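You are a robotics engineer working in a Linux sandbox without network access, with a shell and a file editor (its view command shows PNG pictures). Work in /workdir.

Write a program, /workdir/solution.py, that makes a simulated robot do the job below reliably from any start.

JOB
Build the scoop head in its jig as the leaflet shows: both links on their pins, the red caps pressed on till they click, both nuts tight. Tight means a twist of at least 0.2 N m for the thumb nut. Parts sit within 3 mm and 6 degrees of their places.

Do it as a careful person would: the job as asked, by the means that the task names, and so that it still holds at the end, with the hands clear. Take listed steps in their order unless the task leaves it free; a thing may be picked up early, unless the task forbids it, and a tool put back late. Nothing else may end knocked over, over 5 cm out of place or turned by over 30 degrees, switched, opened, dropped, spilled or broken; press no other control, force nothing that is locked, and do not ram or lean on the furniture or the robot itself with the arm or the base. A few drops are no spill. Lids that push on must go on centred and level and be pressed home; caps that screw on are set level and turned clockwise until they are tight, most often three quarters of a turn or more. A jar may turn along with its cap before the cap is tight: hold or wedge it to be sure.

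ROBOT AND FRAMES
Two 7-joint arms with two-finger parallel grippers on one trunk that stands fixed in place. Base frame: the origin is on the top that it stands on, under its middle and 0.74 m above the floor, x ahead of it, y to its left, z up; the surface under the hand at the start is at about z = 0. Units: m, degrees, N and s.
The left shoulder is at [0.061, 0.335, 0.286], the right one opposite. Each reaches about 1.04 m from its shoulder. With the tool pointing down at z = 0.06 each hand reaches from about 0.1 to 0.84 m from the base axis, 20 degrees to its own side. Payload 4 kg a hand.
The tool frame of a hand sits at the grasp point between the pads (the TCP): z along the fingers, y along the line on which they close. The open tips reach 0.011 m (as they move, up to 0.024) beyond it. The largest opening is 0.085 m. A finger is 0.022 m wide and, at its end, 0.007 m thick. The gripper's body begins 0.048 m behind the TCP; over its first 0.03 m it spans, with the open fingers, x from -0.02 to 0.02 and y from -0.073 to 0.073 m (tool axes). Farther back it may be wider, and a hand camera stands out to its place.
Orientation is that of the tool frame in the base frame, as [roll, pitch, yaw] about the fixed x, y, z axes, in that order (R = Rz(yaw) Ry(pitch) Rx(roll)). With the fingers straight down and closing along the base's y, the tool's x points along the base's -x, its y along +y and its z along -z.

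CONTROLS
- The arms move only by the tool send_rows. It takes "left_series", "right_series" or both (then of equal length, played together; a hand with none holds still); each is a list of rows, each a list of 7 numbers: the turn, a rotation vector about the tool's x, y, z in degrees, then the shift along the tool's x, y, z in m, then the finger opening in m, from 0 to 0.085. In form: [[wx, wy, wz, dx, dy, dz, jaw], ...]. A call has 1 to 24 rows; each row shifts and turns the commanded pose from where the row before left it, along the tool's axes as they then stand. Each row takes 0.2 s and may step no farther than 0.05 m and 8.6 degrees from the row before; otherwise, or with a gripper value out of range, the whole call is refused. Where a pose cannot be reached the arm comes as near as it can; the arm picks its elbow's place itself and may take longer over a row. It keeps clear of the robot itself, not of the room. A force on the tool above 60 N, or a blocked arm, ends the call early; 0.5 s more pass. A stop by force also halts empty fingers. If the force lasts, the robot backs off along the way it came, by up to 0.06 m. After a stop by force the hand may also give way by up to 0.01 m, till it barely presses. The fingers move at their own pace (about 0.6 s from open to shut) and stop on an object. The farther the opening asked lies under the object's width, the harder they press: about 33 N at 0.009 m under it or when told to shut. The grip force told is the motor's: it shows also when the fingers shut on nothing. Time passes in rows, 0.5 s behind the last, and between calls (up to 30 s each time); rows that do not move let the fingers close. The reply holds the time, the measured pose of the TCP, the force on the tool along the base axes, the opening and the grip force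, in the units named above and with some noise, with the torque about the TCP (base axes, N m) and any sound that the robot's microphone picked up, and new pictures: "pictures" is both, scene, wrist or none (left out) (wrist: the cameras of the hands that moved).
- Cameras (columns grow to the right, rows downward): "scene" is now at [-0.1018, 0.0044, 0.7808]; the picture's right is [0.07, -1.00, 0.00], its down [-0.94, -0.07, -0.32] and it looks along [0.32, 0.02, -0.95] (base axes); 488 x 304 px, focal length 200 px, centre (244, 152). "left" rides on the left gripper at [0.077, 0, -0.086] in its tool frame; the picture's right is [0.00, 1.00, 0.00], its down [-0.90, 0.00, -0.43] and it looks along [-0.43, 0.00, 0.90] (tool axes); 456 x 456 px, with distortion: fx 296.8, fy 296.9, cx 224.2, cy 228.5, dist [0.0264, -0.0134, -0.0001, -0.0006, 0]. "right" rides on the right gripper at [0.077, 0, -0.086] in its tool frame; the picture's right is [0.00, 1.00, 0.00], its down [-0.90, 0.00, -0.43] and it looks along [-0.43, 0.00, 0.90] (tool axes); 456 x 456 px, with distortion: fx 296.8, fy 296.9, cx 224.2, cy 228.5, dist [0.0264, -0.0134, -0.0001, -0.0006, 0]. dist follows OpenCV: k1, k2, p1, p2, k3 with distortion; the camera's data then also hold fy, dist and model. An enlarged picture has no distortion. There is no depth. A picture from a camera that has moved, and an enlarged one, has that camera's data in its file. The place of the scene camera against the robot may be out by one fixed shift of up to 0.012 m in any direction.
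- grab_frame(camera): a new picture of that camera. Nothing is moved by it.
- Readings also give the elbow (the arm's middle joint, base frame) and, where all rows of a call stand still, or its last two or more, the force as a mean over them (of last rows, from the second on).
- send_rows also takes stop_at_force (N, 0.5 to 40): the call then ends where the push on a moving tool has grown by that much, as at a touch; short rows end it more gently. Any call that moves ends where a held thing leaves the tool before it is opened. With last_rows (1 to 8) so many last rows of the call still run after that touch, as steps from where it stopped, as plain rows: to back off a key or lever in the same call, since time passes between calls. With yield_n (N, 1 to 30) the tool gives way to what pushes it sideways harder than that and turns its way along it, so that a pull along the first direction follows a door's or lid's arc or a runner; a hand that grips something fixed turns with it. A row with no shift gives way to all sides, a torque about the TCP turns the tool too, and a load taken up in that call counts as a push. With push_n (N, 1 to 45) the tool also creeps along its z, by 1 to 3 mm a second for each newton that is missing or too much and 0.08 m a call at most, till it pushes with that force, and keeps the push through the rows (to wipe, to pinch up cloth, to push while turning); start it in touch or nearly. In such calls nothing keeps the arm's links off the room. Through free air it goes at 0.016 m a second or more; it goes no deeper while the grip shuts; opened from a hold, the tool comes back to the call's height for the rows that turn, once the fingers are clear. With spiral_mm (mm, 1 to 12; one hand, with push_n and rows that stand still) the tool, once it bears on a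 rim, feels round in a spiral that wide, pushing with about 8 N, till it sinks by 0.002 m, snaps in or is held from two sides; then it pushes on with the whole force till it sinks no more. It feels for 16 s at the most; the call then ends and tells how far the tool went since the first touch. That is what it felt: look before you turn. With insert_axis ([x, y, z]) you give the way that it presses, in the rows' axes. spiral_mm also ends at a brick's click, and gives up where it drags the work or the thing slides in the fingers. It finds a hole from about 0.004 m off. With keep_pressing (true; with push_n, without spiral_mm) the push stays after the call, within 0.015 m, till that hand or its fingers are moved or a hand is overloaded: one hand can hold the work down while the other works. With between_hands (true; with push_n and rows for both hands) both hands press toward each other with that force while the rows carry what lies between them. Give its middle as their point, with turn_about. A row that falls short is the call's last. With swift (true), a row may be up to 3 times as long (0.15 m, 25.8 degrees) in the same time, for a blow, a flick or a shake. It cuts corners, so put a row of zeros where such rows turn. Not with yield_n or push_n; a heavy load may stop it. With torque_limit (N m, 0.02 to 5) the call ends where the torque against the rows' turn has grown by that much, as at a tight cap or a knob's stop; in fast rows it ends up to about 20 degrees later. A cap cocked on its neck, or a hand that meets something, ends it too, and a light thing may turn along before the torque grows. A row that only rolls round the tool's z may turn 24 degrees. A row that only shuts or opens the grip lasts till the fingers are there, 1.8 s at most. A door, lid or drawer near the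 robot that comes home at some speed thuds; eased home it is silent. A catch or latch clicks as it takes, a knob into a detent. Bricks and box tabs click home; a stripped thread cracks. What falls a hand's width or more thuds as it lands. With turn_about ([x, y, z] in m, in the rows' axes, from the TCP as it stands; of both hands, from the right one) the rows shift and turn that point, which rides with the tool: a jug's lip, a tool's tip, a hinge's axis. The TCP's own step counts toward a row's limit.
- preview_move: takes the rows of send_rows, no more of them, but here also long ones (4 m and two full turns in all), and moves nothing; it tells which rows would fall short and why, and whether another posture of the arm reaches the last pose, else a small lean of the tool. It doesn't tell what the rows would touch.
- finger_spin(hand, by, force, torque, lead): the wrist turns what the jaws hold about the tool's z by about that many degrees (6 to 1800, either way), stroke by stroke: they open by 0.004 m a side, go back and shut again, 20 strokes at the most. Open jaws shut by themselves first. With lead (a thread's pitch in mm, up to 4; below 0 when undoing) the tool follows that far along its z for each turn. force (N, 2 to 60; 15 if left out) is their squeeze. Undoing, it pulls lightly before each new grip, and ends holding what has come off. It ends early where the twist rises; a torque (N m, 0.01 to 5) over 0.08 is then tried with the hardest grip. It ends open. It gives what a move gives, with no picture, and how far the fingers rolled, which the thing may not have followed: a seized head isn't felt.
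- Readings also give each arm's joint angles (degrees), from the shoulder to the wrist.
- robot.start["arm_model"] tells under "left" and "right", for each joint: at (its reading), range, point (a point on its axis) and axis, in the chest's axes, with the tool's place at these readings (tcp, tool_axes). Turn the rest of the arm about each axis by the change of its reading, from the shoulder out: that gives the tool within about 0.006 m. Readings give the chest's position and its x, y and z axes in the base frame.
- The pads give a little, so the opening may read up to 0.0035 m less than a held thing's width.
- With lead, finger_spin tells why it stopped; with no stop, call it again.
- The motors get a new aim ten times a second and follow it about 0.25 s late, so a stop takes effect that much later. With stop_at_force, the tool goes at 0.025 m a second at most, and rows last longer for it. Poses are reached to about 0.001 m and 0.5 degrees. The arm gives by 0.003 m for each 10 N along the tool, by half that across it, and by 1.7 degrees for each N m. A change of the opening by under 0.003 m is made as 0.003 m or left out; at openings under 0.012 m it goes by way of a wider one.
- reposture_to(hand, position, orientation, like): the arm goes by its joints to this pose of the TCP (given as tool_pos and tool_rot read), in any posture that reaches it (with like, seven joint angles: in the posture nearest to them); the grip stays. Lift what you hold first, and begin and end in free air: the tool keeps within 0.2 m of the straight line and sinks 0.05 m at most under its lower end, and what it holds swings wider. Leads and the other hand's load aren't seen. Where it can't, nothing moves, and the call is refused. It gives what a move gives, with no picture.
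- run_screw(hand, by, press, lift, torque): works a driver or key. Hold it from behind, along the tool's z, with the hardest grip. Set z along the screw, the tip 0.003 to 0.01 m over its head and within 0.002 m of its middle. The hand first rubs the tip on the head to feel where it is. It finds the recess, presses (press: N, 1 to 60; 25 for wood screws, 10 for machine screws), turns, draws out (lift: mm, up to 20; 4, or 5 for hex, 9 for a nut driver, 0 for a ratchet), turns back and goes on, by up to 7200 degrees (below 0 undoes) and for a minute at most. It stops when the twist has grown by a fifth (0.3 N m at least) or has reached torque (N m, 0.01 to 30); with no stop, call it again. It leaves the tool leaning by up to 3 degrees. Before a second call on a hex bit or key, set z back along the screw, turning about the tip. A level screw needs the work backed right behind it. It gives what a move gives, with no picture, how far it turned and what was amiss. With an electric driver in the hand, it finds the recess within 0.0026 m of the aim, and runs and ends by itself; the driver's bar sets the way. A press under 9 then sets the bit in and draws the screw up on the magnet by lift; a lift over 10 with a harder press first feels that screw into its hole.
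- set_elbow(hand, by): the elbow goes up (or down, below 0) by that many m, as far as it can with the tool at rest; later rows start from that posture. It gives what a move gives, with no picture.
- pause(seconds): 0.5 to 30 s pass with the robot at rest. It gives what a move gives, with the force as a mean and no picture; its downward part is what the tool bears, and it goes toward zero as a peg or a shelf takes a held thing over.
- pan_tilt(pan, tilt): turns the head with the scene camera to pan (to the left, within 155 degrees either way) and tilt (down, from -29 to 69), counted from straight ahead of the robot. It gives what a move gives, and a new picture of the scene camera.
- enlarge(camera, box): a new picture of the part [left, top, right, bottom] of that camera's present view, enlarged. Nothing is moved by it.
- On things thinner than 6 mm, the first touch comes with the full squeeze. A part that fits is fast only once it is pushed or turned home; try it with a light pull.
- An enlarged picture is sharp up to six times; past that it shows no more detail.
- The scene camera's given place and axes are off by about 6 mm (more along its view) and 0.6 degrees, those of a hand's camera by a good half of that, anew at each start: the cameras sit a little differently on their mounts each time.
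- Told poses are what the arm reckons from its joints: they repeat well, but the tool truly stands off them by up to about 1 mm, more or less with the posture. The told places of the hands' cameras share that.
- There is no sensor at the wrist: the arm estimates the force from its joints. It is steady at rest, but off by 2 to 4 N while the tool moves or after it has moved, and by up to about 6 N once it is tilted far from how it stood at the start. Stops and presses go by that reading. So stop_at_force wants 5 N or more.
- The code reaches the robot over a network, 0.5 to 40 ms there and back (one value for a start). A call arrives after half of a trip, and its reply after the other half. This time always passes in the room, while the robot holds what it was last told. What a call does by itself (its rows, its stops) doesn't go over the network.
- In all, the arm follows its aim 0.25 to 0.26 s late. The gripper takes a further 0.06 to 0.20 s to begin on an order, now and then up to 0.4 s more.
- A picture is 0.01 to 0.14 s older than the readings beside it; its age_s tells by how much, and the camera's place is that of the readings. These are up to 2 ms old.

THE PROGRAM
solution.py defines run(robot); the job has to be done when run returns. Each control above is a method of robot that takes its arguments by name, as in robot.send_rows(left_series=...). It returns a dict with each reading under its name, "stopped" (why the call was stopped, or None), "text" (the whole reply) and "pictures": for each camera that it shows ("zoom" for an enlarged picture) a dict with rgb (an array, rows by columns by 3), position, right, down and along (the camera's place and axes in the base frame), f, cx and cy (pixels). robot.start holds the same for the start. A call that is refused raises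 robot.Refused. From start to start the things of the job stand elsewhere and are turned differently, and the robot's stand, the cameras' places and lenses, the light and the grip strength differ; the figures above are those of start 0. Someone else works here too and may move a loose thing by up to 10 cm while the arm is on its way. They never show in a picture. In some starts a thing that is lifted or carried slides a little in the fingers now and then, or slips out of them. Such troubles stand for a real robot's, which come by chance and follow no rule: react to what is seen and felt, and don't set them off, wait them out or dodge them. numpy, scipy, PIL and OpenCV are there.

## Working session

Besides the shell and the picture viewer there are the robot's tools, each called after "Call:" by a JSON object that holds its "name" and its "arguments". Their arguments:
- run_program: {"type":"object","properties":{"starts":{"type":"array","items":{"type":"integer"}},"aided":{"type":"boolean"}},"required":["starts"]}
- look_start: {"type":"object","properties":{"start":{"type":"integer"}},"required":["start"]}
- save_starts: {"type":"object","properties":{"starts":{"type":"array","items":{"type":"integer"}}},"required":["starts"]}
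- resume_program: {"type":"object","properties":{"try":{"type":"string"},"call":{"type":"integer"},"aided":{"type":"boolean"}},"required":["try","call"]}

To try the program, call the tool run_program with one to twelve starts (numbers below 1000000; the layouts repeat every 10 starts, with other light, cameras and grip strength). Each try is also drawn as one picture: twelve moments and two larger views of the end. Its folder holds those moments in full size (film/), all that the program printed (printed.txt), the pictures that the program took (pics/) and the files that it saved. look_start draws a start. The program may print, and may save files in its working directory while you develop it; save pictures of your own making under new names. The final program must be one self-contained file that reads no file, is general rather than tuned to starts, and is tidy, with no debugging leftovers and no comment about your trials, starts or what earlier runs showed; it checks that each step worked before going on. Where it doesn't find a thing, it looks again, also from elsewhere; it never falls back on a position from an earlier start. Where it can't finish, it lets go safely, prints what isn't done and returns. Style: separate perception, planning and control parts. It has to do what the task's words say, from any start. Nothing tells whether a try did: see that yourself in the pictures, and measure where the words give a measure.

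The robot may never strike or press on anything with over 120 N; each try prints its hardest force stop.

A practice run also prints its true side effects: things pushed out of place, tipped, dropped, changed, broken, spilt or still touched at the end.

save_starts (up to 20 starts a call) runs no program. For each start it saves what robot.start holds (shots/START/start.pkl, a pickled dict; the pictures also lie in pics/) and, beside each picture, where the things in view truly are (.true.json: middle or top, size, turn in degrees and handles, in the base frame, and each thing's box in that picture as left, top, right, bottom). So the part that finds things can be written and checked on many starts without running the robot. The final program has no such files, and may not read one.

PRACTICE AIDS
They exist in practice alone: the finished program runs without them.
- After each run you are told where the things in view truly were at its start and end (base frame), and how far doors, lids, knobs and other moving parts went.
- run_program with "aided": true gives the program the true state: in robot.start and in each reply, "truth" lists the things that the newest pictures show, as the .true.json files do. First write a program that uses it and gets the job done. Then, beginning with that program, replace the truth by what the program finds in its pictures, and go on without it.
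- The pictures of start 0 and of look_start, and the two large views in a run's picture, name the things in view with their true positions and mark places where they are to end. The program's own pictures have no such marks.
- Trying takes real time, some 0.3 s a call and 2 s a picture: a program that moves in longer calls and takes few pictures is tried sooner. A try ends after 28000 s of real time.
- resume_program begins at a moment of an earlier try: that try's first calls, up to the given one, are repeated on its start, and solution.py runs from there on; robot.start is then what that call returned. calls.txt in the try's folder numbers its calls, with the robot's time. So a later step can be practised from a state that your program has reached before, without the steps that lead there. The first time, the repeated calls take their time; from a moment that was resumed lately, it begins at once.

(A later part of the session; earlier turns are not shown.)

```bash
cd /workdir && cat src/30_perception.py
```

```text
# =============================================================================
# Perception
# =============================================================================

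TABLE_TINT = np.array([0.71, 0.87, 1.0], np.float32)


def table_colour(rgb):
    """The colour of the blue table top, which serves as the camera's white balance."""
    pixels = rgb[::4, ::4].reshape(-1, 3).astype(np.float32) + 1
    pixels = pixels[pixels[:, 2] > 0.6 * np.median(pixels[:, 2])]
    blueness = np.log(pixels[:, 2] / pixels[:, 0])
    return np.median(pixels[abs(blueness - np.percentile(blueness, 93)) < 0.1], axis=0)


def colour_flags(rgb, table):
    """For each pixel, the colours that it may be, as bits."""
    image = cv2.GaussianBlur(rgb.astype(np.float32), (0, 0), 0.7) * (TABLE_TINT / table)
    r, g, b = cv2.split(image + np.float32(0.01))
    most, least = np.maximum(np.maximum(r, g), b), np.minimum(np.minimum(r, g), b)
    bluish = (b > 1.19 * r) & (b < 1.85 * r) & (b > 1.03 * g) & (g > 1.05 * r)

    def spread(values):
        small = cv2.resize(values.astype(np.float32), (32, 32), interpolation=cv2.INTER_AREA)
        return cv2.resize(cv2.GaussianBlur(small, (0, 0), 2), rgb.shape[1::-1])

    sample = bluish & (b > 0.4)
    level = most * (spread(sample) + 0.02) / (spread(sample * b) + 0.02)
    warmth, hue = (r - b) / r, (g - b) / np.maximum(r - b, 1e-3)
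    neutral = most - least < 0.17 * most + 0.01
    blue, green = bluish & (level > 0.42), (g > 1.2 * np.maximum(r, b)) & (level > 0.15)
    lit = level > 0.13
    tests = {
        BLUE: blue, NOT_BLUE: ~blue, GREEN: green, NOT_GREEN: ~green,
        NEUTRAL: neutral, PALE: neutral & (level > 0.75),
        DARK: (level < 0.42) & (most - least < 0.13) | neutral & (level < 0.66),
        RED: lit & (g < 0.6 * r) & (warmth > 0.4) & (hue < 0.17),
        ORANGE: lit & (warmth > 0.5) & (hue >= 0.17) & (hue < 0.47),
        YELLOW: lit & (hue < 1.2) & (warmth > 0.36) & (hue > np.maximum(0.5, 0.86 - 0.45 * warmth)),
        WOOD: (level > 0.3) & (warmth > 0.22) & (warmth < 0.68) & (hue > 0.4) & (hue < 0.72),
    }
    flags = np.zeros(rgb.shape[:2], np.uint16)
    for flag, test in tests.items():
        flags |= test * np.uint16(flag)
    return flags


class View:
    """A picture without distortion, the camera's pose and the robot's parts in front of it."""

    def __init__(self, rgb, pose, focal, centre, table, robot_balls):
        self.rgb, self.pose, self.focal, self.centre = rgb, pose, focal, np.asarray(centre, float)
        self.table, self.size = table, np.array(rgb.shape[1::-1])
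        self.robot_balls = robot_balls[carry(inv(pose), robot_balls[:, :3])[:, 2] > 0]
        self.robot_balls = self.robot_balls[np.linalg.norm(self.robot_balls[:, :3] - self.eye, axis=1)
                                            > self.robot_balls[:, 3] + 1]

    @property
    def eye(self):
        return self.pose[:3, 3]

    def project(self, points):
        seen = (points - self.eye) @ self.pose[:3, :3]
        return self.centre + self.focal * seen[..., :2] / np.maximum(seen[..., 2:], 1.0)

    def ground(self, pixels, z=0.0):
        """Where the rays through these pixels meet the level z."""
        rays = at_height((np.atleast_2d(pixels) - self.centre) / self.focal, 1) @ self.pose[:3, :3].T
        return self.eye + rays * (z - self.eye[2]) / np.minimum(rays[:, 2:], -1e-3)

    def scale(self, point):
        """Pixels for each millimetre at that point."""
        return self.focal / max(1.0, (point - self.eye) @ self.pose[:3, 2])

    def contains(self, pixels, border=0):
        return ((pixels >= border) & (pixels <= self.size - 1 - border)).all(-1)

    @cached_property
    def flags(self):
        flags = colour_flags(self.rgb, self.table)
        ring = circle(0, 0, 1, 10)
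        for *middle, radius in self.robot_balls:
            ray = middle - self.eye
            distance = np.linalg.norm(ray)
            if ray @ self.pose[:3, 2] > max(1.2 * radius, 0.3 * distance):
                across = np.linalg.svd(ray[None])[2][1:]
                self._block(flags, middle + ring @ across * radius / math.sqrt(1 - (radius / distance) ** 2))
        return flags

    def _block(self, flags, points):
        pixels = np.clip(self.project(points), -2e4, 2e4)
        cv2.fillConvexPoly(flags, cv2.convexHull(np.round(pixels).astype(np.int32)), BLOCKED)

    def blank_out(self, thing, margin):
        """Leaves a known thing out of the search for others."""
        outward = np.sign(thing.shape.corners - thing.shape.centre)
        points = carry(thing.pose, thing.shape.corners + margin * outward)
        points = points[(points - self.eye) @ self.pose[:3, 2] > 5]
        if len(points) > 2:
            self._block(self.flags, points)

    def flags_at(self, points):
        pixels = self.project(points)
        u, v = np.moveaxis(np.clip(np.round(pixels), 0, self.size - 1).astype(int), -1, 0)
        return np.where(self.contains(pixels), self.flags[v, u], BLOCKED)

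    def blobs(self, paint, z):
        """The middle, at height z, and the area of each patch of a colour."""
        mask = (self.flags & paint > 0).astype(np.uint8)
        _, _, stats, middles = cv2.connectedComponentsWithStats(mask)
        big = np.flatnonzero(stats[1:, cv2.CC_STAT_AREA] >= 10) + 1
        return [(point, area / self.scale(point) ** 2) for point, area
                in zip(self.ground(middles[big], z), stats[big, cv2.CC_STAT_AREA])]


# ---- finding things by their colours ----------------------------------------

def colour_scores(view, shape, poses):
    """How well the shape's colours agree with the picture at each pose, from 0 to 1."""
    points = shape.marks @ poses[:, :3, :3].transpose(0, 2, 1) + poses[:, None, :3, 3]
    flags = view.flags_at(points)
    return np.where(flags == BLOCKED, 0.5, flags & shape.mark_paints > 0).mean(1)


def search_colours(view, shape, anchor, span, rest=np.eye(4)):
    """The pose, resting like `rest` with the anchor near that point, whose colours agree best."""
    offset = carry(rest, shape.anchor)[:2]
    upright = lean_of(rest) < 1
    period = shape.symmetry if upright else 360
    step, turn_step = shape.grain, min(20.0, math.degrees(1.5 * shape.grain / shape.radius))

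    def best_of(middle, reach, step, yaws):
        ticks = np.arange(-round(reach / step), round(reach / step) + 1) * step
        places = middle + np.array(list(itertools.product(ticks, ticks)))
        found = []
        for yaw in yaws:
            poses = np.tile(turn(2, yaw) @ shift(*-offset) @ rest, (len(places), 1, 1))
            poses[:, :2, 3] += places
            scores = colour_scores(view, shape, poses)
            place = places[scores >= scores.max() - 1e-9].mean(0)
            found.append((scores.max(), yaw, place))
        return max(found, key=lambda item: item[0])

    _, yaw, place = best_of(anchor[:2], span, step, np.arange(0, period or 1, turn_step))
    guesses = [yaw, yaw + 180] if period == 360 else [yaw]
    nudges = np.array([0, -1, 1, -2, 2, -3, 3] if period else [0]) * turn_step / 3
    _, yaw, place = max((best_of(place, step * 4 / 3, step / 3, guess + nudges) for guess in guesses),
                        key=lambda item: item[0])
    return flat(*place, 0, yaw) @ shift(*-offset) @ rest


def colour_match(view, thing):
    """The share of a thing that is in view, and how surely that share shows it."""
    shape = thing.shape
    flags = view.flags_at(carry(thing.pose, shape.marks))
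    seen = flags != BLOCKED
    if not seen.any():
        return 0.0, 0.0
    inside = (flags & shape.mark_paints > 0)[seen].mean()
    hull = cv2.convexHull(carry(thing.pose, shape.corners)[:, :2].astype(np.float32))[:, 0]
    outward = hull - hull.mean(0)
    outward *= (3 + shape.grain) / np.hypot(*outward.T)[:, None]
    around = at_height(hull + outward, thing.centre[2])
    around = np.r_[around, (around + np.roll(around, 1, 0)) / 2]
    flags = view.flags_at(around[~thing.solids.grown(2).hide(view.eye, around)])
    spill = (flags & CLUES[shape][0] > 0).mean() if len(flags) else 0.0
    return float(seen.mean()), float(inside - max(0.0, spill - 0.25))


# ---- measuring things by their edges ----------------------------------------

@dataclass
class Fit:
    pose: np.ndarray
    information: np.ndarray     # what the pictures alone tell of a step in the thing's frame
    support: float              # the share of the expected edges that were found


def firmness(*spreads):
    """The information matrix of a pose known to within these shifts and turns."""
    return np.diag(1.0 / np.square(spreads))


def seek_edges(view, pixels, normals, reach):
    """For each pixel the offset along its normal of the likeliest edge, and its contrast."""
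    step = max(0.5, reach / 10)
    ticks = np.arange(-round(reach / step) - 2, round(reach / step) + 3) * step
    low = np.clip(pixels.min(0) - 2 * reach - 6, 0, view.size - 2).astype(int)
    high = np.clip(pixels.max(0) + 2 * reach + 6, 0, view.size).astype(int)
    image = np.sqrt(view.rgb[low[1]:high[1], low[0]:high[0]].astype(np.float32) + 8) * 16
    image = cv2.GaussianBlur(image, (0, 0), max(0.7, 0.9 * step))
    tangents = normals[:, ::-1] * (-1, 1)
    profiles = 0
    for aside in (-3 * step, 0, 3 * step):
        spots = ((pixels - low + aside * tangents)[:, None] + ticks[:, None] * normals[:, None]).astype(np.float32)
        profiles += cv2.remap(image, spots, None, cv2.INTER_CUBIC, borderMode=cv2.BORDER_REPLICATE) / 3
    slopes = np.linalg.norm(profiles[:, 2:] - profiles[:, :-2], axis=2)
    before, here, after = slopes[:, :-2], slopes[:, 1:-1], slopes[:, 2:]
    merit = ((here >= before) & (here > after)) * here * np.exp(-0.5 * (ticks[2:-2] / (0.6 * reach)) ** 2)
    best = np.arange(len(pixels)), merit.argmax(1)
    bend = np.minimum(before[best] - 2 * here[best] + after[best], -1e-6)
    offsets = ticks[2:-2][best[1]] + step * np.clip(0.5 * (before[best] - after[best]) / bend, -1, 1)
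    return offsets, here[best] * (merit[best] > 0)


def match_edges(view, shape, pose, reach, others):
    """Pairs the shape's visible edge samples with edges of the picture."""
    eye = carry(inv(pose), view.eye)
    edges = shape.edges_from(eye)
    edges = edges[~shape.solids.grown(-0.15).hide(eye, edges[:, :3])]
    points = carry(pose, edges[:, :3])
    pixels = view.project(points)
    scale = view.scale(carry(pose, shape.centre))
    along = (view.project(points + 0.1 * edges[:, 3:6] @ pose[:3, :3].T) - pixels) / 0.1
    length = np.hypot(*along.T)
    keep = view.contains(pixels, 4) & (length > 0.2 * scale)
    keep[keep] = ~(others.hide(view.eye, points[keep]) | balls_hide(view.robot_balls, view.eye, points[keep]))
    if keep.sum() < 6:
        return None
    normals = along[keep][:, ::-1] * (-1, 1) / length[keep, None]
    window = max(1.5, reach * scale)
    offsets, contrast = seek_edges(view, pixels[keep], normals, window)
    weights = edges[keep, 6] * np.minimum(length[keep] / scale, 1)
    trust = np.clip((contrast - 2) / 8, 0, 1)
    return dict(view=view, points=edges[keep, :3], normals=normals, weights=weights, trust=trust, scale=scale,
                targets=pixels[keep] + offsets[:, None] * normals, window=window)


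def edge_errors(match, pose):
    """The pixel errors of matched edges, and how they change with a step in the thing's frame."""
    view, normals = match["view"], match["normals"]
    relative = inv(view.pose) @ pose
    seen = carry(relative, match["points"])
    flat_seen = seen[:, :2] / seen[:, 2:]
    errors = ((view.centre + view.focal * flat_seen - match["targets"]) * normals).sum(1)
    pull = (np.c_[normals, -(normals * flat_seen).sum(1)] * view.focal / seen[:, 2:]) @ relative[:3, :3]
    return errors, np.c_[pull, np.radians(np.cross(match["points"], pull))]


def fit_edges(views, shape, guess, prior, reach, others=Solids()):
    """Refines a pose on the edges in some pictures. The guess may be off by `reach`."""
    pose, information, support = guess, np.zeros((6, 6)), 0.0
    others = others.grown(0.3)
    for window in (reach, reach / 2, max(reach / 4, 0.6), 0.6):
        matches = [match for view in views if (match := match_edges(view, shape, pose, window, others))]
        if not matches:
            return Fit(guess, np.zeros((6, 6)), 0.0)
        for _ in range(4):
            information, gradient, found, expected = np.zeros((6, 6)), np.zeros(6), 0.0, 0.0
            for match in matches:
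                errors, slopes = edge_errors(match, pose)
                noise = math.hypot(0.4, 0.12 * match["scale"])
                agreement = match["trust"] / (1 + (errors / max(noise, match["window"] / 4)) ** 2)
                weights = match["weights"] * agreement / noise ** 2 * min(1.0, 30 / match["weights"].sum())
                information += slopes.T @ (slopes * weights[:, None])
                gradient += slopes.T @ (errors * weights)
                found += match["weights"] @ ((abs(errors) < 2 * noise) & (match["trust"] > 0.15))
                expected += match["weights"].sum()
            pose = pose @ from_step(-np.linalg.solve(information + prior,
                                                     gradient + prior @ to_step(inv(guess) @ pose)))
            support = found / expected
    return Fit(pose, information, support)


# ---- the table and what stands on it ----------------------------------------

@dataclass
class Table:
    pose: np.ndarray
    half: np.ndarray

    def inset(self, points):
        """How far inside the edge of the top the points are."""
        return (self.half - abs(carry(inv(self.pose), points)[..., :2])).min(-1)

    def grid(self, spacing):
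        xs, ys = (np.arange(spacing / 2 - half, half, spacing) for half in self.half)
        return carry(self.pose, at_height(np.array(list(itertools.product(xs, ys))), 0))


def find_table(view):
    mask = cv2.morphologyEx((view.flags & BLUE > 0).astype(np.uint8), cv2.MORPH_OPEN, np.ones((9, 9)))
    outlines = cv2.findContours(mask, cv2.RETR_EXTERNAL, cv2.CHAIN_APPROX_SIMPLE)[0]
    largest = max(map(cv2.contourArea, outlines))
    pixels = np.concatenate([line[:, 0] for line in outlines if cv2.contourArea(line) > 0.04 * largest])
    hull = cv2.approxPolyDP(cv2.convexHull(pixels), 4, True)[:, 0]
    corners = view.ground(hull)[:, :2]
    sides = np.roll(corners, -1, 0) - corners
    weights = (sides ** 2).sum(1) * view.contains((hull + np.roll(hull, -1, 0)) / 2, 10)
    angles = np.degrees(np.arctan2(sides[:, 1], sides[:, 0]))
    offsets = wrap(4 * (angles - angles[:, None])) / 4
    votes = weights * (abs(offsets) < 3)
    best = votes.sum(1).argmax()
    axes = turn(2, angles[best] + np.average(offsets[best], weights=votes[best]))
    low, high = (pick(corners @ axes[:2, :2], axis=0) for pick in (np.min, np.max))
    return Table(axes @ shift(*(low + high) / 2), (high - low) / 2)


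def find_leaflet(view, table):
    places = table.grid(20)
    places = places[table.inset(places) > 70]
    best_score, best = 0.0, None
    for yaw in range(0, 360, 4):
        poses = np.tile(turn(2, yaw), (len(places), 1, 1))
        poses[:, :3, 3] = places
        feet = places[:, None] + carry(poses[0], LEAFLET.corners * (1, 1, 0)) - places[0]
        facing = (view.eye - places) @ poses[0, :3, 1] < 0
        poses = poses[(table.inset(feet).min(1) > -40) & facing]
        if len(poses):
            scores = colour_scores(view, LEAFLET, poses)
            if scores.max() > best_score:
                best_score, best = scores.max(), poses[scores.argmax()]
    if best_score < 0.7:
        return None
    return Thing(LEAFLET, fit_edges([view], LEAFLET, best, firmness(20, 20, 5, 1, 1, 4), 20).pose)


# The colour that gives each kind of thing away, and the range of its patch's area.
CLUES = {JIG: (WOOD, 1500, 30000), BOARD: (WOOD, 4000, 30000), COVER: (GREEN, 1200, 12000),
         JAWS[1]: (YELLOW, 200, 1100), JAWS[-1]: (YELLOW, 200, 1100), SLIDER: (PALE, 700, 7000),
         LINK: (ORANGE, 120, 2200), CAP: (RED, 50, 500), BUSH: (YELLOW, 25, 400), NUT: (DARK, 250, 1500)}


def settle(view, shape, pose):
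    """Fits a thing that lies about there. The cover is tried both ways round."""
    guesses = [pose]
    if shape is COVER:
        guesses.append(pose @ shift(*shape.centre) @ turn(2, 180) @ shift(*-shape.centre))
    prior = firmness(5, 5, 1.5, 0.5, 0.5, 3 if shape.symmetry else 0.1)
    return max((fit_edges([view], shape, guess, prior, shape.grain) for guess in guesses),
               key=lambda fit: fit.support)


def resting_level(view, shape, point):
    """How high a part lies, going by the colours round it: the table, a board or the cover."""
    flags = view.flags_at(point + at_height(circle(0, 0, min(shape.radius + 4, 24), 24), 0))
    if (flags & (WOOD | GREEN) > 0).sum() <= 0.6 * (flags & BLUE > 0).sum():
        return 0.0
    return 15.0 if shape is LINK else 8.0


def find_things(view, shapes, table):
    """The things of these kinds that a picture shows, with how sure each is."""
    found = []
    for shape in shapes:
        paint, least, most = CLUES[shape]
        for point, area in view.blobs(paint, shape.anchor[2]):
            if not least < area < most or table.inset(point) < -20:
                continue
            level = 0.0 if shape in (JIG, BOARD, COVER) else resting_level(view, shape, point)
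            point = view.ground(view.project(point), shape.anchor[2] + level)[0]
            pose = search_colours(view, shape, point, 0.4 * shape.radius, shift(z=level))
            if min(np.subtract(colour_match(view, Thing(shape, pose)), (0.3, 0.6))) < 0:
                continue
            fit = settle(view, shape, pose)
            share, sureness = colour_match(view, Thing(shape, fit.pose))
            if share > 0.3 and sureness > 0.7 and fit.support > (0.56 if shape in (NUT, SLIDER) else 0.35):
                found.append((Thing(shape, fit.pose), sureness + fit.support + 0.2 * share))
    kept = []
    for thing, sureness in sorted(found, key=lambda item: -item[1] - item[0].shape.radius / 400):
        if not any(overlap(thing, other) for other, _ in kept):
            kept.append((thing, sureness))
    return kept


def overlap(a, b):
    """Whether two findings claim the same place. Small parts may lie on flat ones."""
    small, large = sorted((a, b), key=lambda thing: thing.shape.radius)
    if large.shape in (BOARD, COVER) and small.shape is not large.shape:
        return False
    return large.solids.distance([small.centre])[0] < 3


class Scene:
    """What is known of the table: the loose things on it and the parts already in the jig."""

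    def __init__(self, view):
        self.table = find_table(view)
        self.leaflet = find_leaflet(view, self.table)
        self.jig = None
        self.loose = []
        self.fitted = {}        # by step, with poses in the jig's frame
        self.cells = self.table.grid(20)
        self.seen, self.bare = np.zeros((2, len(self.cells)), bool)

    def assembly(self):
        if self.jig is None:
            return []
        return [self.jig] + [Thing(part.shape, self.jig.pose @ part.pose) for part in self.fitted.values()]

    def of_kind(self, shape):
        return [thing for thing in self.loose if thing.shape is shape]

    def nearest(self, shape, point, within):
        near = [thing for thing in self.of_kind(shape) if math.dist(thing.centre, point) < within]
        return min(near, key=lambda thing: math.dist(thing.centre, point), default=None)

    def riders(self, part):
        """The loose parts that lie on this one."""
        return [thing for thing in self.loose if thing.shape.radius < part.shape.radius and thing.shape.grip
                and part.solids.distance([(*thing.centre[:2], part.centre[2])])[0] < 4]

    def update(self, view):
        """Replaces what was known of the part of the table that the picture shows."""
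        if self.leaflet:
            view.blank_out(self.leaflet, 10)
        if self.jig is None:
            self.jig = next((jig for jig, _ in find_things(view, [JIG], self.table)), None)
        for thing in self.assembly():
            view.blank_out(thing, 3)
        found = [thing for thing, _ in find_things(view, [BOARD, COVER, *(
            shape for shape in PARTS_LIST if shape is not COVER)], self.table)]
        screens = solids_of(thing for thing in found if thing.shape.height > 20).grown(-1)

        def still_believed(old):
            if any(new.shape is old.shape and math.dist(new.centre, old.centre) < 25 + old.shape.radius / 2
                   for new in found):
                return False
            points = np.r_[carry(old.pose, old.shape.marks), old.centre + at_height(circle(0, 0, 22, 12), 0)]
            return ((view.flags_at(points) == BLOCKED) | screens.hide(view.eye, points)).mean() > 0.05

        self.loose = [thing for thing in self.loose if still_believed(thing)] + found
        placed = [part.shape for part in self.fitted.values()]
        for shape, count in {**PARTS_LIST, BOARD: 2}.items():
            for stale in self.of_kind(shape)[::-1][count - placed.count(shape):]:
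                self.loose.remove(stale)
        flags = view.flags_at(self.cells[:, None] + at_height(circle(0, 0, 9, 6), 0))
        shown = (flags != BLOCKED).all(1) & ~screens.hide(view.eye, self.cells)
        self.bare[shown] = (flags[shown] & BLUE > 0).all(1)
        self.seen |= shown & (view.flags_at(self.cells[:, None] + at_height(circle(0, 0, 22, 6), 10)) != BLOCKED).all(1)

    def measure_jig(self, views, others=Solids()):
        """Refits the jig. Returns whether it was found about where it was."""
        others += solids_of(self.assembly()[1:] + [thing for thing in self.loose if thing.shape.height > 30])
        fit = fit_edges(views, JIG, self.jig.pose, firmness(1.5, 1.5, 0.35, 0.05, 0.05, 0.3), 2.5, others)
        if fit.support > 0.4:
            self.jig.pose = fit.pose
        return fit.support > 0.4

    def measure_fitted(self, views, name, prior, others=Solids()):
        """Fits a part in the jig; the result is in the jig's frame."""
        part = self.fitted[name]
        others += solids_of([self.jig] + [Thing(other.shape, self.jig.pose @ other.pose)
                                          for other in self.fitted.values() if other is not part]).grown(-0.5)
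        fit = fit_edges(views, part.shape, self.jig.pose @ part.pose, prior, 3, others)
        return Fit(inv(self.jig.pose) @ fit.pose, fit.information, fit.support)

    def measure_linkage(self, views, others=Solids()):
        """Refits the parts that can still move in the jig: the jaws turn and the slider slides."""
        for name, part in self.fitted.items():
            if part.shape is SLIDER or part.shape in JAWS.values():
                slide, play, swing = (2, 0.3, 0.3) if part.shape is SLIDER else (0.1, 0.1, 1.5)
                fit = self.measure_fitted(views, name, firmness(slide, play, 0.1, 0.03, 0.03, swing), others)
                if fit.support > 0.5:
                    part.pose = fit.pose


def measure_loose(views, part, others):
    """Fits a loose part in two or more pictures. It may lie on the table or on something flat."""
    ray = part.centre - views[0].eye
    prior = firmness(3, 3, 0.8, 0.05, 0.05, 3 if part.shape.symmetry else 0.1)
    upright = flat(*part.pose[:3, 3], yaw_of(part.pose))
    guesses = [shift(*ray * (level - part.pose[2, 3]) / ray[2]) @ upright
               for level in ((0.0, 8.0, 15.0) if part.shape is LINK else (0.0, 8.0))]
    fits = [fit_edges(views, part.shape, guess, prior, 2.5, others) for guess in guesses]
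    return max(zip(fits, guesses), key=lambda pair: pair[0].support - 0.03 * abs(pair[0].pose - pair[1])[2, 3])[0]


def calibrate(mount, jig_pose, sightings):
    """Finds how the camera sits on the hand, and where the jig is.

    Each sighting is the tool's pose and a fit of the jig that was made with the old mount.
    """
    def errors(x):
        jig = jig_pose @ from_step(x[6:])
        steps = [x[:6] / (3, 3, 3, 0.4, 0.4, 0.4), [jig[2, 3] / 0.5, jig[2, 0] / 0.002, jig[2, 1] / 0.002]]
        steps += [whiten @ to_step(inv(jig) @ tool @ mount @ from_step(x[:6]) @ seen) for tool, seen, whiten in terms]
        return np.concatenate(steps)

    wobble = np.linalg.inv(firmness(0.2, 0.2, 0.2, 0.05, 0.05, 0.05))
    terms = [(tool, inv(tool @ mount) @ fit.pose,
              np.linalg.cholesky(np.linalg.inv(np.linalg.inv(fit.information) + wobble)).T)
             for tool, fit in sightings]
    x = least_squares(errors, np.zeros(12), loss="soft_l1", f_scale=2.0).x
    return mount @ from_step(x[:6]), jig_pose @ from_step(x[6:])
```

```bash
cd /workdir && cat src/40_kinematics.py src/50_planning.py
```

```text
# =============================================================================
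# Planning
# =============================================================================

DOWN = turn(0, 180)     # the tool pointing down, its camera toward +x


class ArmModel:
    """An arm's joints and outline, good to about a centimetre."""

    def __init__(self, name, shoulder):
        self.name, self.shoulder = name, np.asarray(shoulder, float)
        self.sign = 1 if name == "right" else -1
        foot = self.shoulder * (1, 1, 0)
        self.column = np.r_[beads(foot, foot + (0, 0, 200), 50, 8), beads(foot - (30, 0, 0), foot - (30, 0, -80), 36),
                            [(*self.shoulder, 70)]]

    def frames(self, joints):
        """The elbow's place and the tool's pose."""
        q, s = joints, self.sign
        elbow = shift(*self.shoulder) @ turn(2, s * q[0]) @ turn(1, q[1]) @ shift(z=UPPER_ARM)
        wrist = elbow @ turn(2, -s * q[2]) @ turn(1, q[3]) @ shift(z=FOREARM)
        tool = wrist @ turn(2, -s * q[4]) @ turn(1, q[5]) @ turn(2, 180 - s * q[6]) @ shift(z=WRIST_TO_TCP)
        return elbow[:3, 3], tool

    def posture(self, tool):
        """The joint angles, with the elbow on top, that give this pose; None beyond the arm's length."""
        x, y, z = tool[:3, 3] - WRIST_TO_TCP * tool[:3, 2] - self.shoulder
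        span = math.sqrt(x * x + y * y + z * z)
        if not 130 < span < UPPER_ARM + FOREARM:
            return None
        azimuth = math.degrees(math.atan2(y, x))
        lift = math.acos((UPPER_ARM ** 2 + span ** 2 - FOREARM ** 2) / (2 * UPPER_ARM * span))
        upper = math.degrees(math.atan2(math.hypot(x, y), z) - lift)
        bend = math.degrees(math.acos((span ** 2 - UPPER_ARM ** 2 - FOREARM ** 2) / (2 * UPPER_ARM * FOREARM)))
        w = turn(1, -upper - bend) @ turn(2, -azimuth) @ tool @ turn(2, 180)
        wrist = np.degrees([math.atan2(w[1, 2], w[0, 2]), math.acos(np.clip(w[2, 2], -1, 1)),
                            math.atan2(w[2, 1], -w[2, 0])])
        s = self.sign
        return np.array([s * azimuth, upper, 0.0, bend, -s * wrist[0], wrist[1], -s * wrist[2]])

    def slack(self, tool):
        """By how many degrees the joint nearest its end could still turn."""
        q = self.posture(tool)
        if q is None:
            return -180.0
        return float(min(170 - abs(q[0]), q[1] + 25, q[3] - 14, 145 - q[3] + 3, 170 - abs(q[4]),
                         q[5] - 8, 117 - q[5], 168 - abs(q[6])))

    def limb_balls(self, tool, elbow=None):
        """The upper arm and the forearm."""
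        if elbow is None:
            elbow = self.frames(self.posture(tool))[0]
        wrist = tool[:3, 3] - WRIST_TO_TCP * tool[:3, 2]
        return np.r_[beads(self.shoulder, elbow, 56, 9)[1:], [(*elbow, 68)], beads(elbow, wrist, 52, 7)]

    def to_polar(self, tool):
        """The wrist's bearing and radius, the TCP's height, the tool's lean (two values) and spin."""
        x, y, _ = tool[:3, 3] - WRIST_TO_TCP * tool[:3, 2] - self.shoulder
        bearing = math.degrees(math.atan2(y, x))
        local = turn(2, -bearing) @ tool @ DOWN
        axis = np.array([-local[1, 2], local[0, 2]])
        lean = axis / max(np.hypot(*axis), 1e-9) * lean_of(local)
        spin = yaw_of(from_step([0, 0, 0, *-lean, 0]) @ local)
        return np.array([bearing, math.hypot(x, y), tool[2, 3], *lean, spin])

    def from_polar(self, polar):
        bearing, radius, height, *lean, spin = polar
        tool = (shift(*self.shoulder) @ turn(2, bearing) @ shift(radius) @ from_step([0, 0, 0, *lean, 0])
                @ turn(2, spin) @ DOWN @ shift(z=WRIST_TO_TCP))
        tool[2, 3] = height
        return tool


def hand_balls(opening):
    return np.r_[finger_balls(opening), PALM]
SAFE_LEVEL = 112.0      # above the jig and all loose things


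class Room:
    """What one arm has to keep clear of."""

    def __init__(self, arm, scene, other_arm, leave_out=()):
        self.arm, self.table = arm, scene.table
        self.balls = np.r_[MAST + (0, 0, 0, 10), HEAD, other_arm + (0, 0, 0, 15)]
        self.tall = Solids()
        if scene.leaflet:
            behind = carry(inv(scene.table.pose), carry(scene.leaflet.pose, (0, 1000, 0)))
            side = abs(behind[:2]).argmax()
            facing = turn(2, 90 * side + (0 if behind[side] > 0 else 180))
            wall = Solids.prism(rectangle(scene.table.half[side] + 5, 3000, -3000, 3000), -1000, 3000)
            self.tall = scene.leaflet.solids.grown(20) + wall.moved(scene.table.pose @ facing)
        self.low = solids_of([thing for thing in scene.loose if thing not in leave_out] + scene.assembly())

    def clearance(self, tool, hand, elbow=None):
        """The room to spare from tall things; `hand` is the hand with its load, as balls."""
        hand = carry_balls(tool, hand)
        body = np.r_[hand, self.arm.limb_balls(tool, elbow)[2:]]
        return min(ball_gap(body, self.balls), ball_gap(hand, self.arm.column) - 8,
                   float((self.tall.distance(body[:, :3]) - body[:, 3]).min()),
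                   float(self.table.inset(tool[:3, 3])) + 130)

    def low_clearance(self, tool, hand):
        """The distance from the jig and the loose things."""
        hand = carry_balls(tool, hand)
        hand = hand[hand[:, 2] - hand[:, 3] < SAFE_LEVEL + 20]
        if not len(hand):
            return 50.0
        return float((self.low.distance(hand[:, :3]) - hand[:, 3]).min())

    def ease(self, tool, hand):
        """Above 0 where the arm can take this pose; the more the better."""
        slack = self.arm.slack(tool)
        return slack if slack < 0 else min(slack, self.clearance(tool, hand))


def lowest(tool, balls):
    return float((carry(tool, balls[:, :3])[:, 2] - balls[:, 3]).min())


def lifted(tool, hand, level=SAFE_LEVEL):
    """The pose, raised until the hand and its load are above that level."""
    return raised(tool, max(0.0, level - lowest(tool, hand)))


def leg_poses(arm, start, end, stride):
    """Poses from one polar place to another, no more than `stride` apart."""
    probe = [arm.from_polar(polar) for polar in np.linspace(start, end, 7)]
    steps = np.array([to_step(inv(a) @ b) for a, b in zip(probe, probe[1:])])
    length = max(np.linalg.norm(steps[:, :3], axis=1).max(), 5.5 * np.linalg.norm(steps[:, 3:], axis=1).max())
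    return [arm.from_polar(polar) for polar in np.linspace(start, end, math.ceil(6 * length / stride) + 1)[1:]]


def find_route(room, start, goal, hand, stride):
    """A clear way through the air as a list of legs, each a list of poses; or None."""
    arm = room.arm
    a, b = arm.to_polar(start), arm.to_polar(goal)
    least = min(0.0, room.ease(start, hand) - 1)
    least_low = min(10.0, room.low_clearance(start, hand) - 1, room.low_clearance(goal, hand) - 1)

    def candidates():
        yield [a, b]
        for height, radius, turn_first in itertools.product(
                (max(a[2], b[2]), 230, 320, 380), (None, 275, 360, 480, 620), (0, 1)):
            up, over = a.copy(), b.copy()
            up[2] = over[2] = max(height, a[2], b[2])
            if radius is None:
                yield [a, up, np.r_[up[:3], over[3:]] if turn_first else up, over, b]
            else:
                attitude = (over if turn_first else up)[3:]
                yield [a, up, np.r_[up[0], radius, up[2], attitude], np.r_[over[0], radius, up[2], attitude], over, b]

    verdicts = {}

    def clear_leg(here, there):
        key = here.tobytes(), there.tobytes()
        if key not in verdicts:
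            poses = leg_poses(arm, here, there, 20)
            verdicts[key] = all(room.ease(pose, hand) >= least and room.low_clearance(pose, hand) >= least_low
                                for pose in poses[::-1])
        return verdicts[key]

    for stops in candidates():
        legs = [(here, there) for here, there in zip(stops, stops[1:]) if abs(here - there).max() > 0.01]
        if all(clear_leg(*leg) for leg in legs):
            return [leg_poses(arm, *leg, stride) for leg in legs]
    return None


def hold_pose(shape, place, yaw, pitch):
    """The tool's pose in the frame of a part that it holds, leaning about its closing axis."""
    grip = shape.grip
    tip, depth = tip_reach(grip.width), grip.depth
    contact = np.array([0.0, tip - 0.6 * depth])
    if pitch:
        # The middle of the level line across the pad, that high above its lowest corner.
        s, c = math.sin(math.radians(abs(pitch))), math.cos(math.radians(pitch))
        rise = 0.6 * depth
        along_tip = min(2 * PAD_HALF_WIDTH, rise / s)
        contact = np.array([np.sign(pitch) * (PAD_HALF_WIDTH - along_tip / 2),
                            tip - (2 * rise - along_tip * s) / c / 2])
    point = shift(place, 0, grip.top - 0.4 * depth)
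    return point @ turn(2, yaw) @ turn(1, pitch) @ DOWN @ shift(-contact[0], 0, -contact[1])


def holds(shape, pitches):
    """The ways to hold a part, each with a cost."""
    for (rank, place), yaw, pitch in itertools.product(
            enumerate(shape.grip.places), (0, 180) if shape.symmetry else (0,), pitches):
        cost = 4 * rank + abs(pitch) / 2 + (3 if yaw and shape in JAWS.values() else 0)
        yield hold_pose(shape, place, yaw, pitch), cost


def same_turns(shape):
    """The turns that leave a part as it was."""
    return [turn(2, yaw) for yaw in range(0, 360, shape.symmetry or 15)]


def approach_ease(room, tool, opening, load=np.empty((0, 4)), least_gap=1.0):
    """How well the hand can come straight down to this pose, or below 0."""
    hand = hand_balls(opening)
    above = lifted(tool, np.r_[hand, load])
    ease = min(room.ease(tool, hand), room.ease(above, np.r_[hand, load]))
    if ease < 0:
        return ease
    gap = min(room.low_clearance(raised(tool, by), hand) for by in (0, 8, 20, 40))
    return min(ease, 15, 5 * (gap - least_gap))


@dataclass(eq=False)
class Plan:
    """A part, the arm that takes it and how, and the pose that the part is to be given."""
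    part: Thing
    arm: ArmModel
    spin: np.ndarray
    hold: np.ndarray
    opening: float
    merit: float
    goal: np.ndarray = None
    direct: bool = True     # whether the goal is the seat, or a better place to take the part from

    @property
    def grasp(self):
        return self.part.pose @ self.spin @ self.hold


def grasps(room, part, ways):
    """The grasps with which this arm can take a part where it lies, with some holds and their costs."""
    for (hold, cost), spin in itertools.product(ways, same_turns(part.shape)):
        for play in (12, 6):
            opening = part.shape.grip.width + play
            ease = approach_ease(room, part.pose @ spin @ hold, opening)
            if ease > 0:
                yield Plan(part, room.arm, spin, hold, opening, ease - cost + play / 2)
                break


def best_turn(room, shape, pose, hold, play, least_gap):
    """How well a held part can be put down there, and the pose for it; a round one may be turned."""
    load = carry_balls(inv(hold), shape.balls)
    poses = [pose] if shape.symmetry else [pose @ spin for spin in same_turns(shape)]
    return max(((approach_ease(room, pose @ hold, shape.grip.width + play, load, least_gap)
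                 + 0.05 * room.arm.slack(pose @ hold), pose) for pose in poses), key=lambda item: item[0])


def seatings(room, shape, seat):
    """The upright holds with which this arm can seat a part: the hold, its cost, the seat."""
    found = [(hold, cost, *best_turn(room, shape, seat, hold, 1, -0.6)) for hold, cost in holds(shape, [0])]
    return [(hold, cost - ease, goal) for hold, cost, ease, goal in found if ease > 0]


def direct_plans(room, part, ways):
    """The ways for this arm to take a part from above and put it straight in its seat."""
    for hold, cost, goal in ways:
        for plan in grasps(room, part, [(hold, cost)]):
            plan.goal = goal
            yield plan


def free_poses(scene, part, near):
    """Poses on the bare table with room all round the part, the nearest to a point first."""
    shape = part.shape
    own = part.solids.distance(scene.cells + (0, 0, part.centre[2])) < 25
    taken = cKDTree(scene.cells[~(scene.bare | own & scene.seen) | (scene.table.inset(scene.cells) < 40), :2])
    things = solids_of([thing for thing in scene.loose if thing is not part] + scene.assembly())
    outline = shape.balls[::3, :3] * (1, 1, 0)
    spots = scene.cells[taken.query(scene.cells[:, :2])[0] > 38][::3]
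    for spot in sorted(spots, key=lambda spot: math.dist(spot[:2], near[:2])):
        for yaw in range(0, shape.symmetry or 1, 30):
            pose = flat(*spot, yaw) @ shift(*-shape.centre[:2])
            points = carry(pose, outline)
            if taken.query(points[:, :2])[0].min() > 28 and things.distance(points + (0, 0, 4)).min() > 30:
                yield pose


def staging_plans(rooms, scene, part, ways):
    """Ways to move a part to a place from which it can be seated; `ways` are each arm's seatings."""
    shape = part.shape
    pitches = [0] + [sign * pitch for pitch in (15, 25, 35, 45, 55) for sign in (1, -1)]
    options = [sorted(grasps(room, part, list(holds(shape, pitches))), key=lambda plan: -plan.merit)
               for room in rooms]
    options = [(room, plan) for room, plans in zip(rooms, options) for plan in plans[:4 if shape.symmetry else 1]]
    options.sort(key=lambda option: -option[1].merit)

    def good_place(pose):
        return any(plan.merit > 18 for room, seats in zip(rooms, ways)
                   for plan in grasps(room, Thing(shape, pose), [(hold, 0) for hold, _, _ in seats[:2]]))

    near = (2 * scene.jig.centre + part.centre) / 3
    places = list(itertools.islice(filter(good_place, free_poses(scene, part, near)), 40)) if options else []
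    for room, plan in options:
        for place in places:
            ease, goal = best_turn(room, shape, place, plan.hold, 8, 1)
            if ease > 5:
                yield replace(plan, goal=goal, direct=False)


def can_carry(room, plan):
    hand = np.r_[hand_balls(plan.part.shape.grip.width), carry_balls(inv(plan.hold), plan.part.shape.balls)]
    return find_route(room, lifted(plan.grasp, hand), lifted(plan.goal @ plan.hold, hand), hand, 50) is not None


# ---- where to look from, and where to wait ----------------------------------

def look_pose(mount, target, distance, attitude, slant):
    """The tool's pose from which the camera sees the target, `slant` away from along the tool."""
    ray = np.array([-math.sin(math.radians(slant)), 0, math.cos(math.radians(slant))])
    return shift(*target) @ attitude @ shift(*-(mount[:3, 3] + distance * ray))


def attitudes(yaw_step, leans):
    """Attitudes of the tool, each leaning this much toward four sides."""
    for lean, yaw in itertools.product(leans, range(0, 360, yaw_step)):
        for axis, sign in itertools.product((0, 1), (1, -1)) if lean else [(0, 1)]:
            yield turn(2, yaw) @ turn(axis, sign * lean) @ DOWN


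def angle_between(a, b):
    return math.degrees(math.acos(np.clip(((a[:3, :3] * b[:3, :3]).sum() - 1) / 2, -1, 1)))


def sees(room, tool, mount, points, hand):
    """Which of the points the camera sees from there."""
    camera = tool @ mount
    seen = carry(inv(camera), points)
    inside = (abs(seen[:, :2]).max(1) < 0.68 * seen[:, 2]) & (seen[:, 2] < 480)
    balls = np.r_[room.balls, room.arm.column, carry_balls(tool, hand[hand[:, 2] > -80][::4] + (0, 0, 0, 4))]
    inside[inside] = ~(balls_hide(balls, camera[:3, 3], points[inside]) | room.tall.grown(-15).hide(
        camera[:3, 3], points[inside]))
    return inside


def viewpoints(room, mount, hand, points, distance, candidates, slant=15.0):
    """Those of the candidate attitudes, as poses, from which the arm can safely look at the points."""
    for attitude in candidates:
        tool = lifted(look_pose(mount, points.mean(0), distance, attitude, slant), hand)
        if room.ease(tool, hand) > 3 and sees(room, tool, mount, points, hand).mean() > 0.8:
            yield tool


def spread_out(poses, count):
    """Some of the poses, with attitudes as unlike as can be."""
    chosen = poses[:1]
    while len(chosen) < min(count, len(poses)):
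        chosen.append(max(poses, key=lambda pose: min(angle_between(pose, other) for other in chosen)
                          - 0.7 * (180 - lean_of(pose))))
    return chosen


def search_view(room, mount, hand, cells):
    """The pose from which this arm sees most of these cells, and which of them it sees."""
    best = None, np.zeros(len(cells), bool)
    for target in cells[::max(1, len(cells) // 14)]:
        for tool in viewpoints(room, mount, hand, target[None], 330, attitudes(60, (0, 25)), 10):
            seen = sees(room, tool, mount, cells, hand)
            if seen.sum() > best[1].sum():
                best = tool, seen
    return best


def waiting_poses(room, hand):
    """Poses at this arm's own side of the table, the most out of the way first."""
    arm = room.arm
    poses = [arm.from_polar([-arm.sign * bearing, radius, height, 0, 0, spin]) for bearing, radius, height, spin
             in itertools.product((75, 55, 35, 15, 95, 115), (290, 360), (260, 330), (0, 90, -90))]
    return [pose for pose in poses if room.ease(pose, hand) > 8]
```

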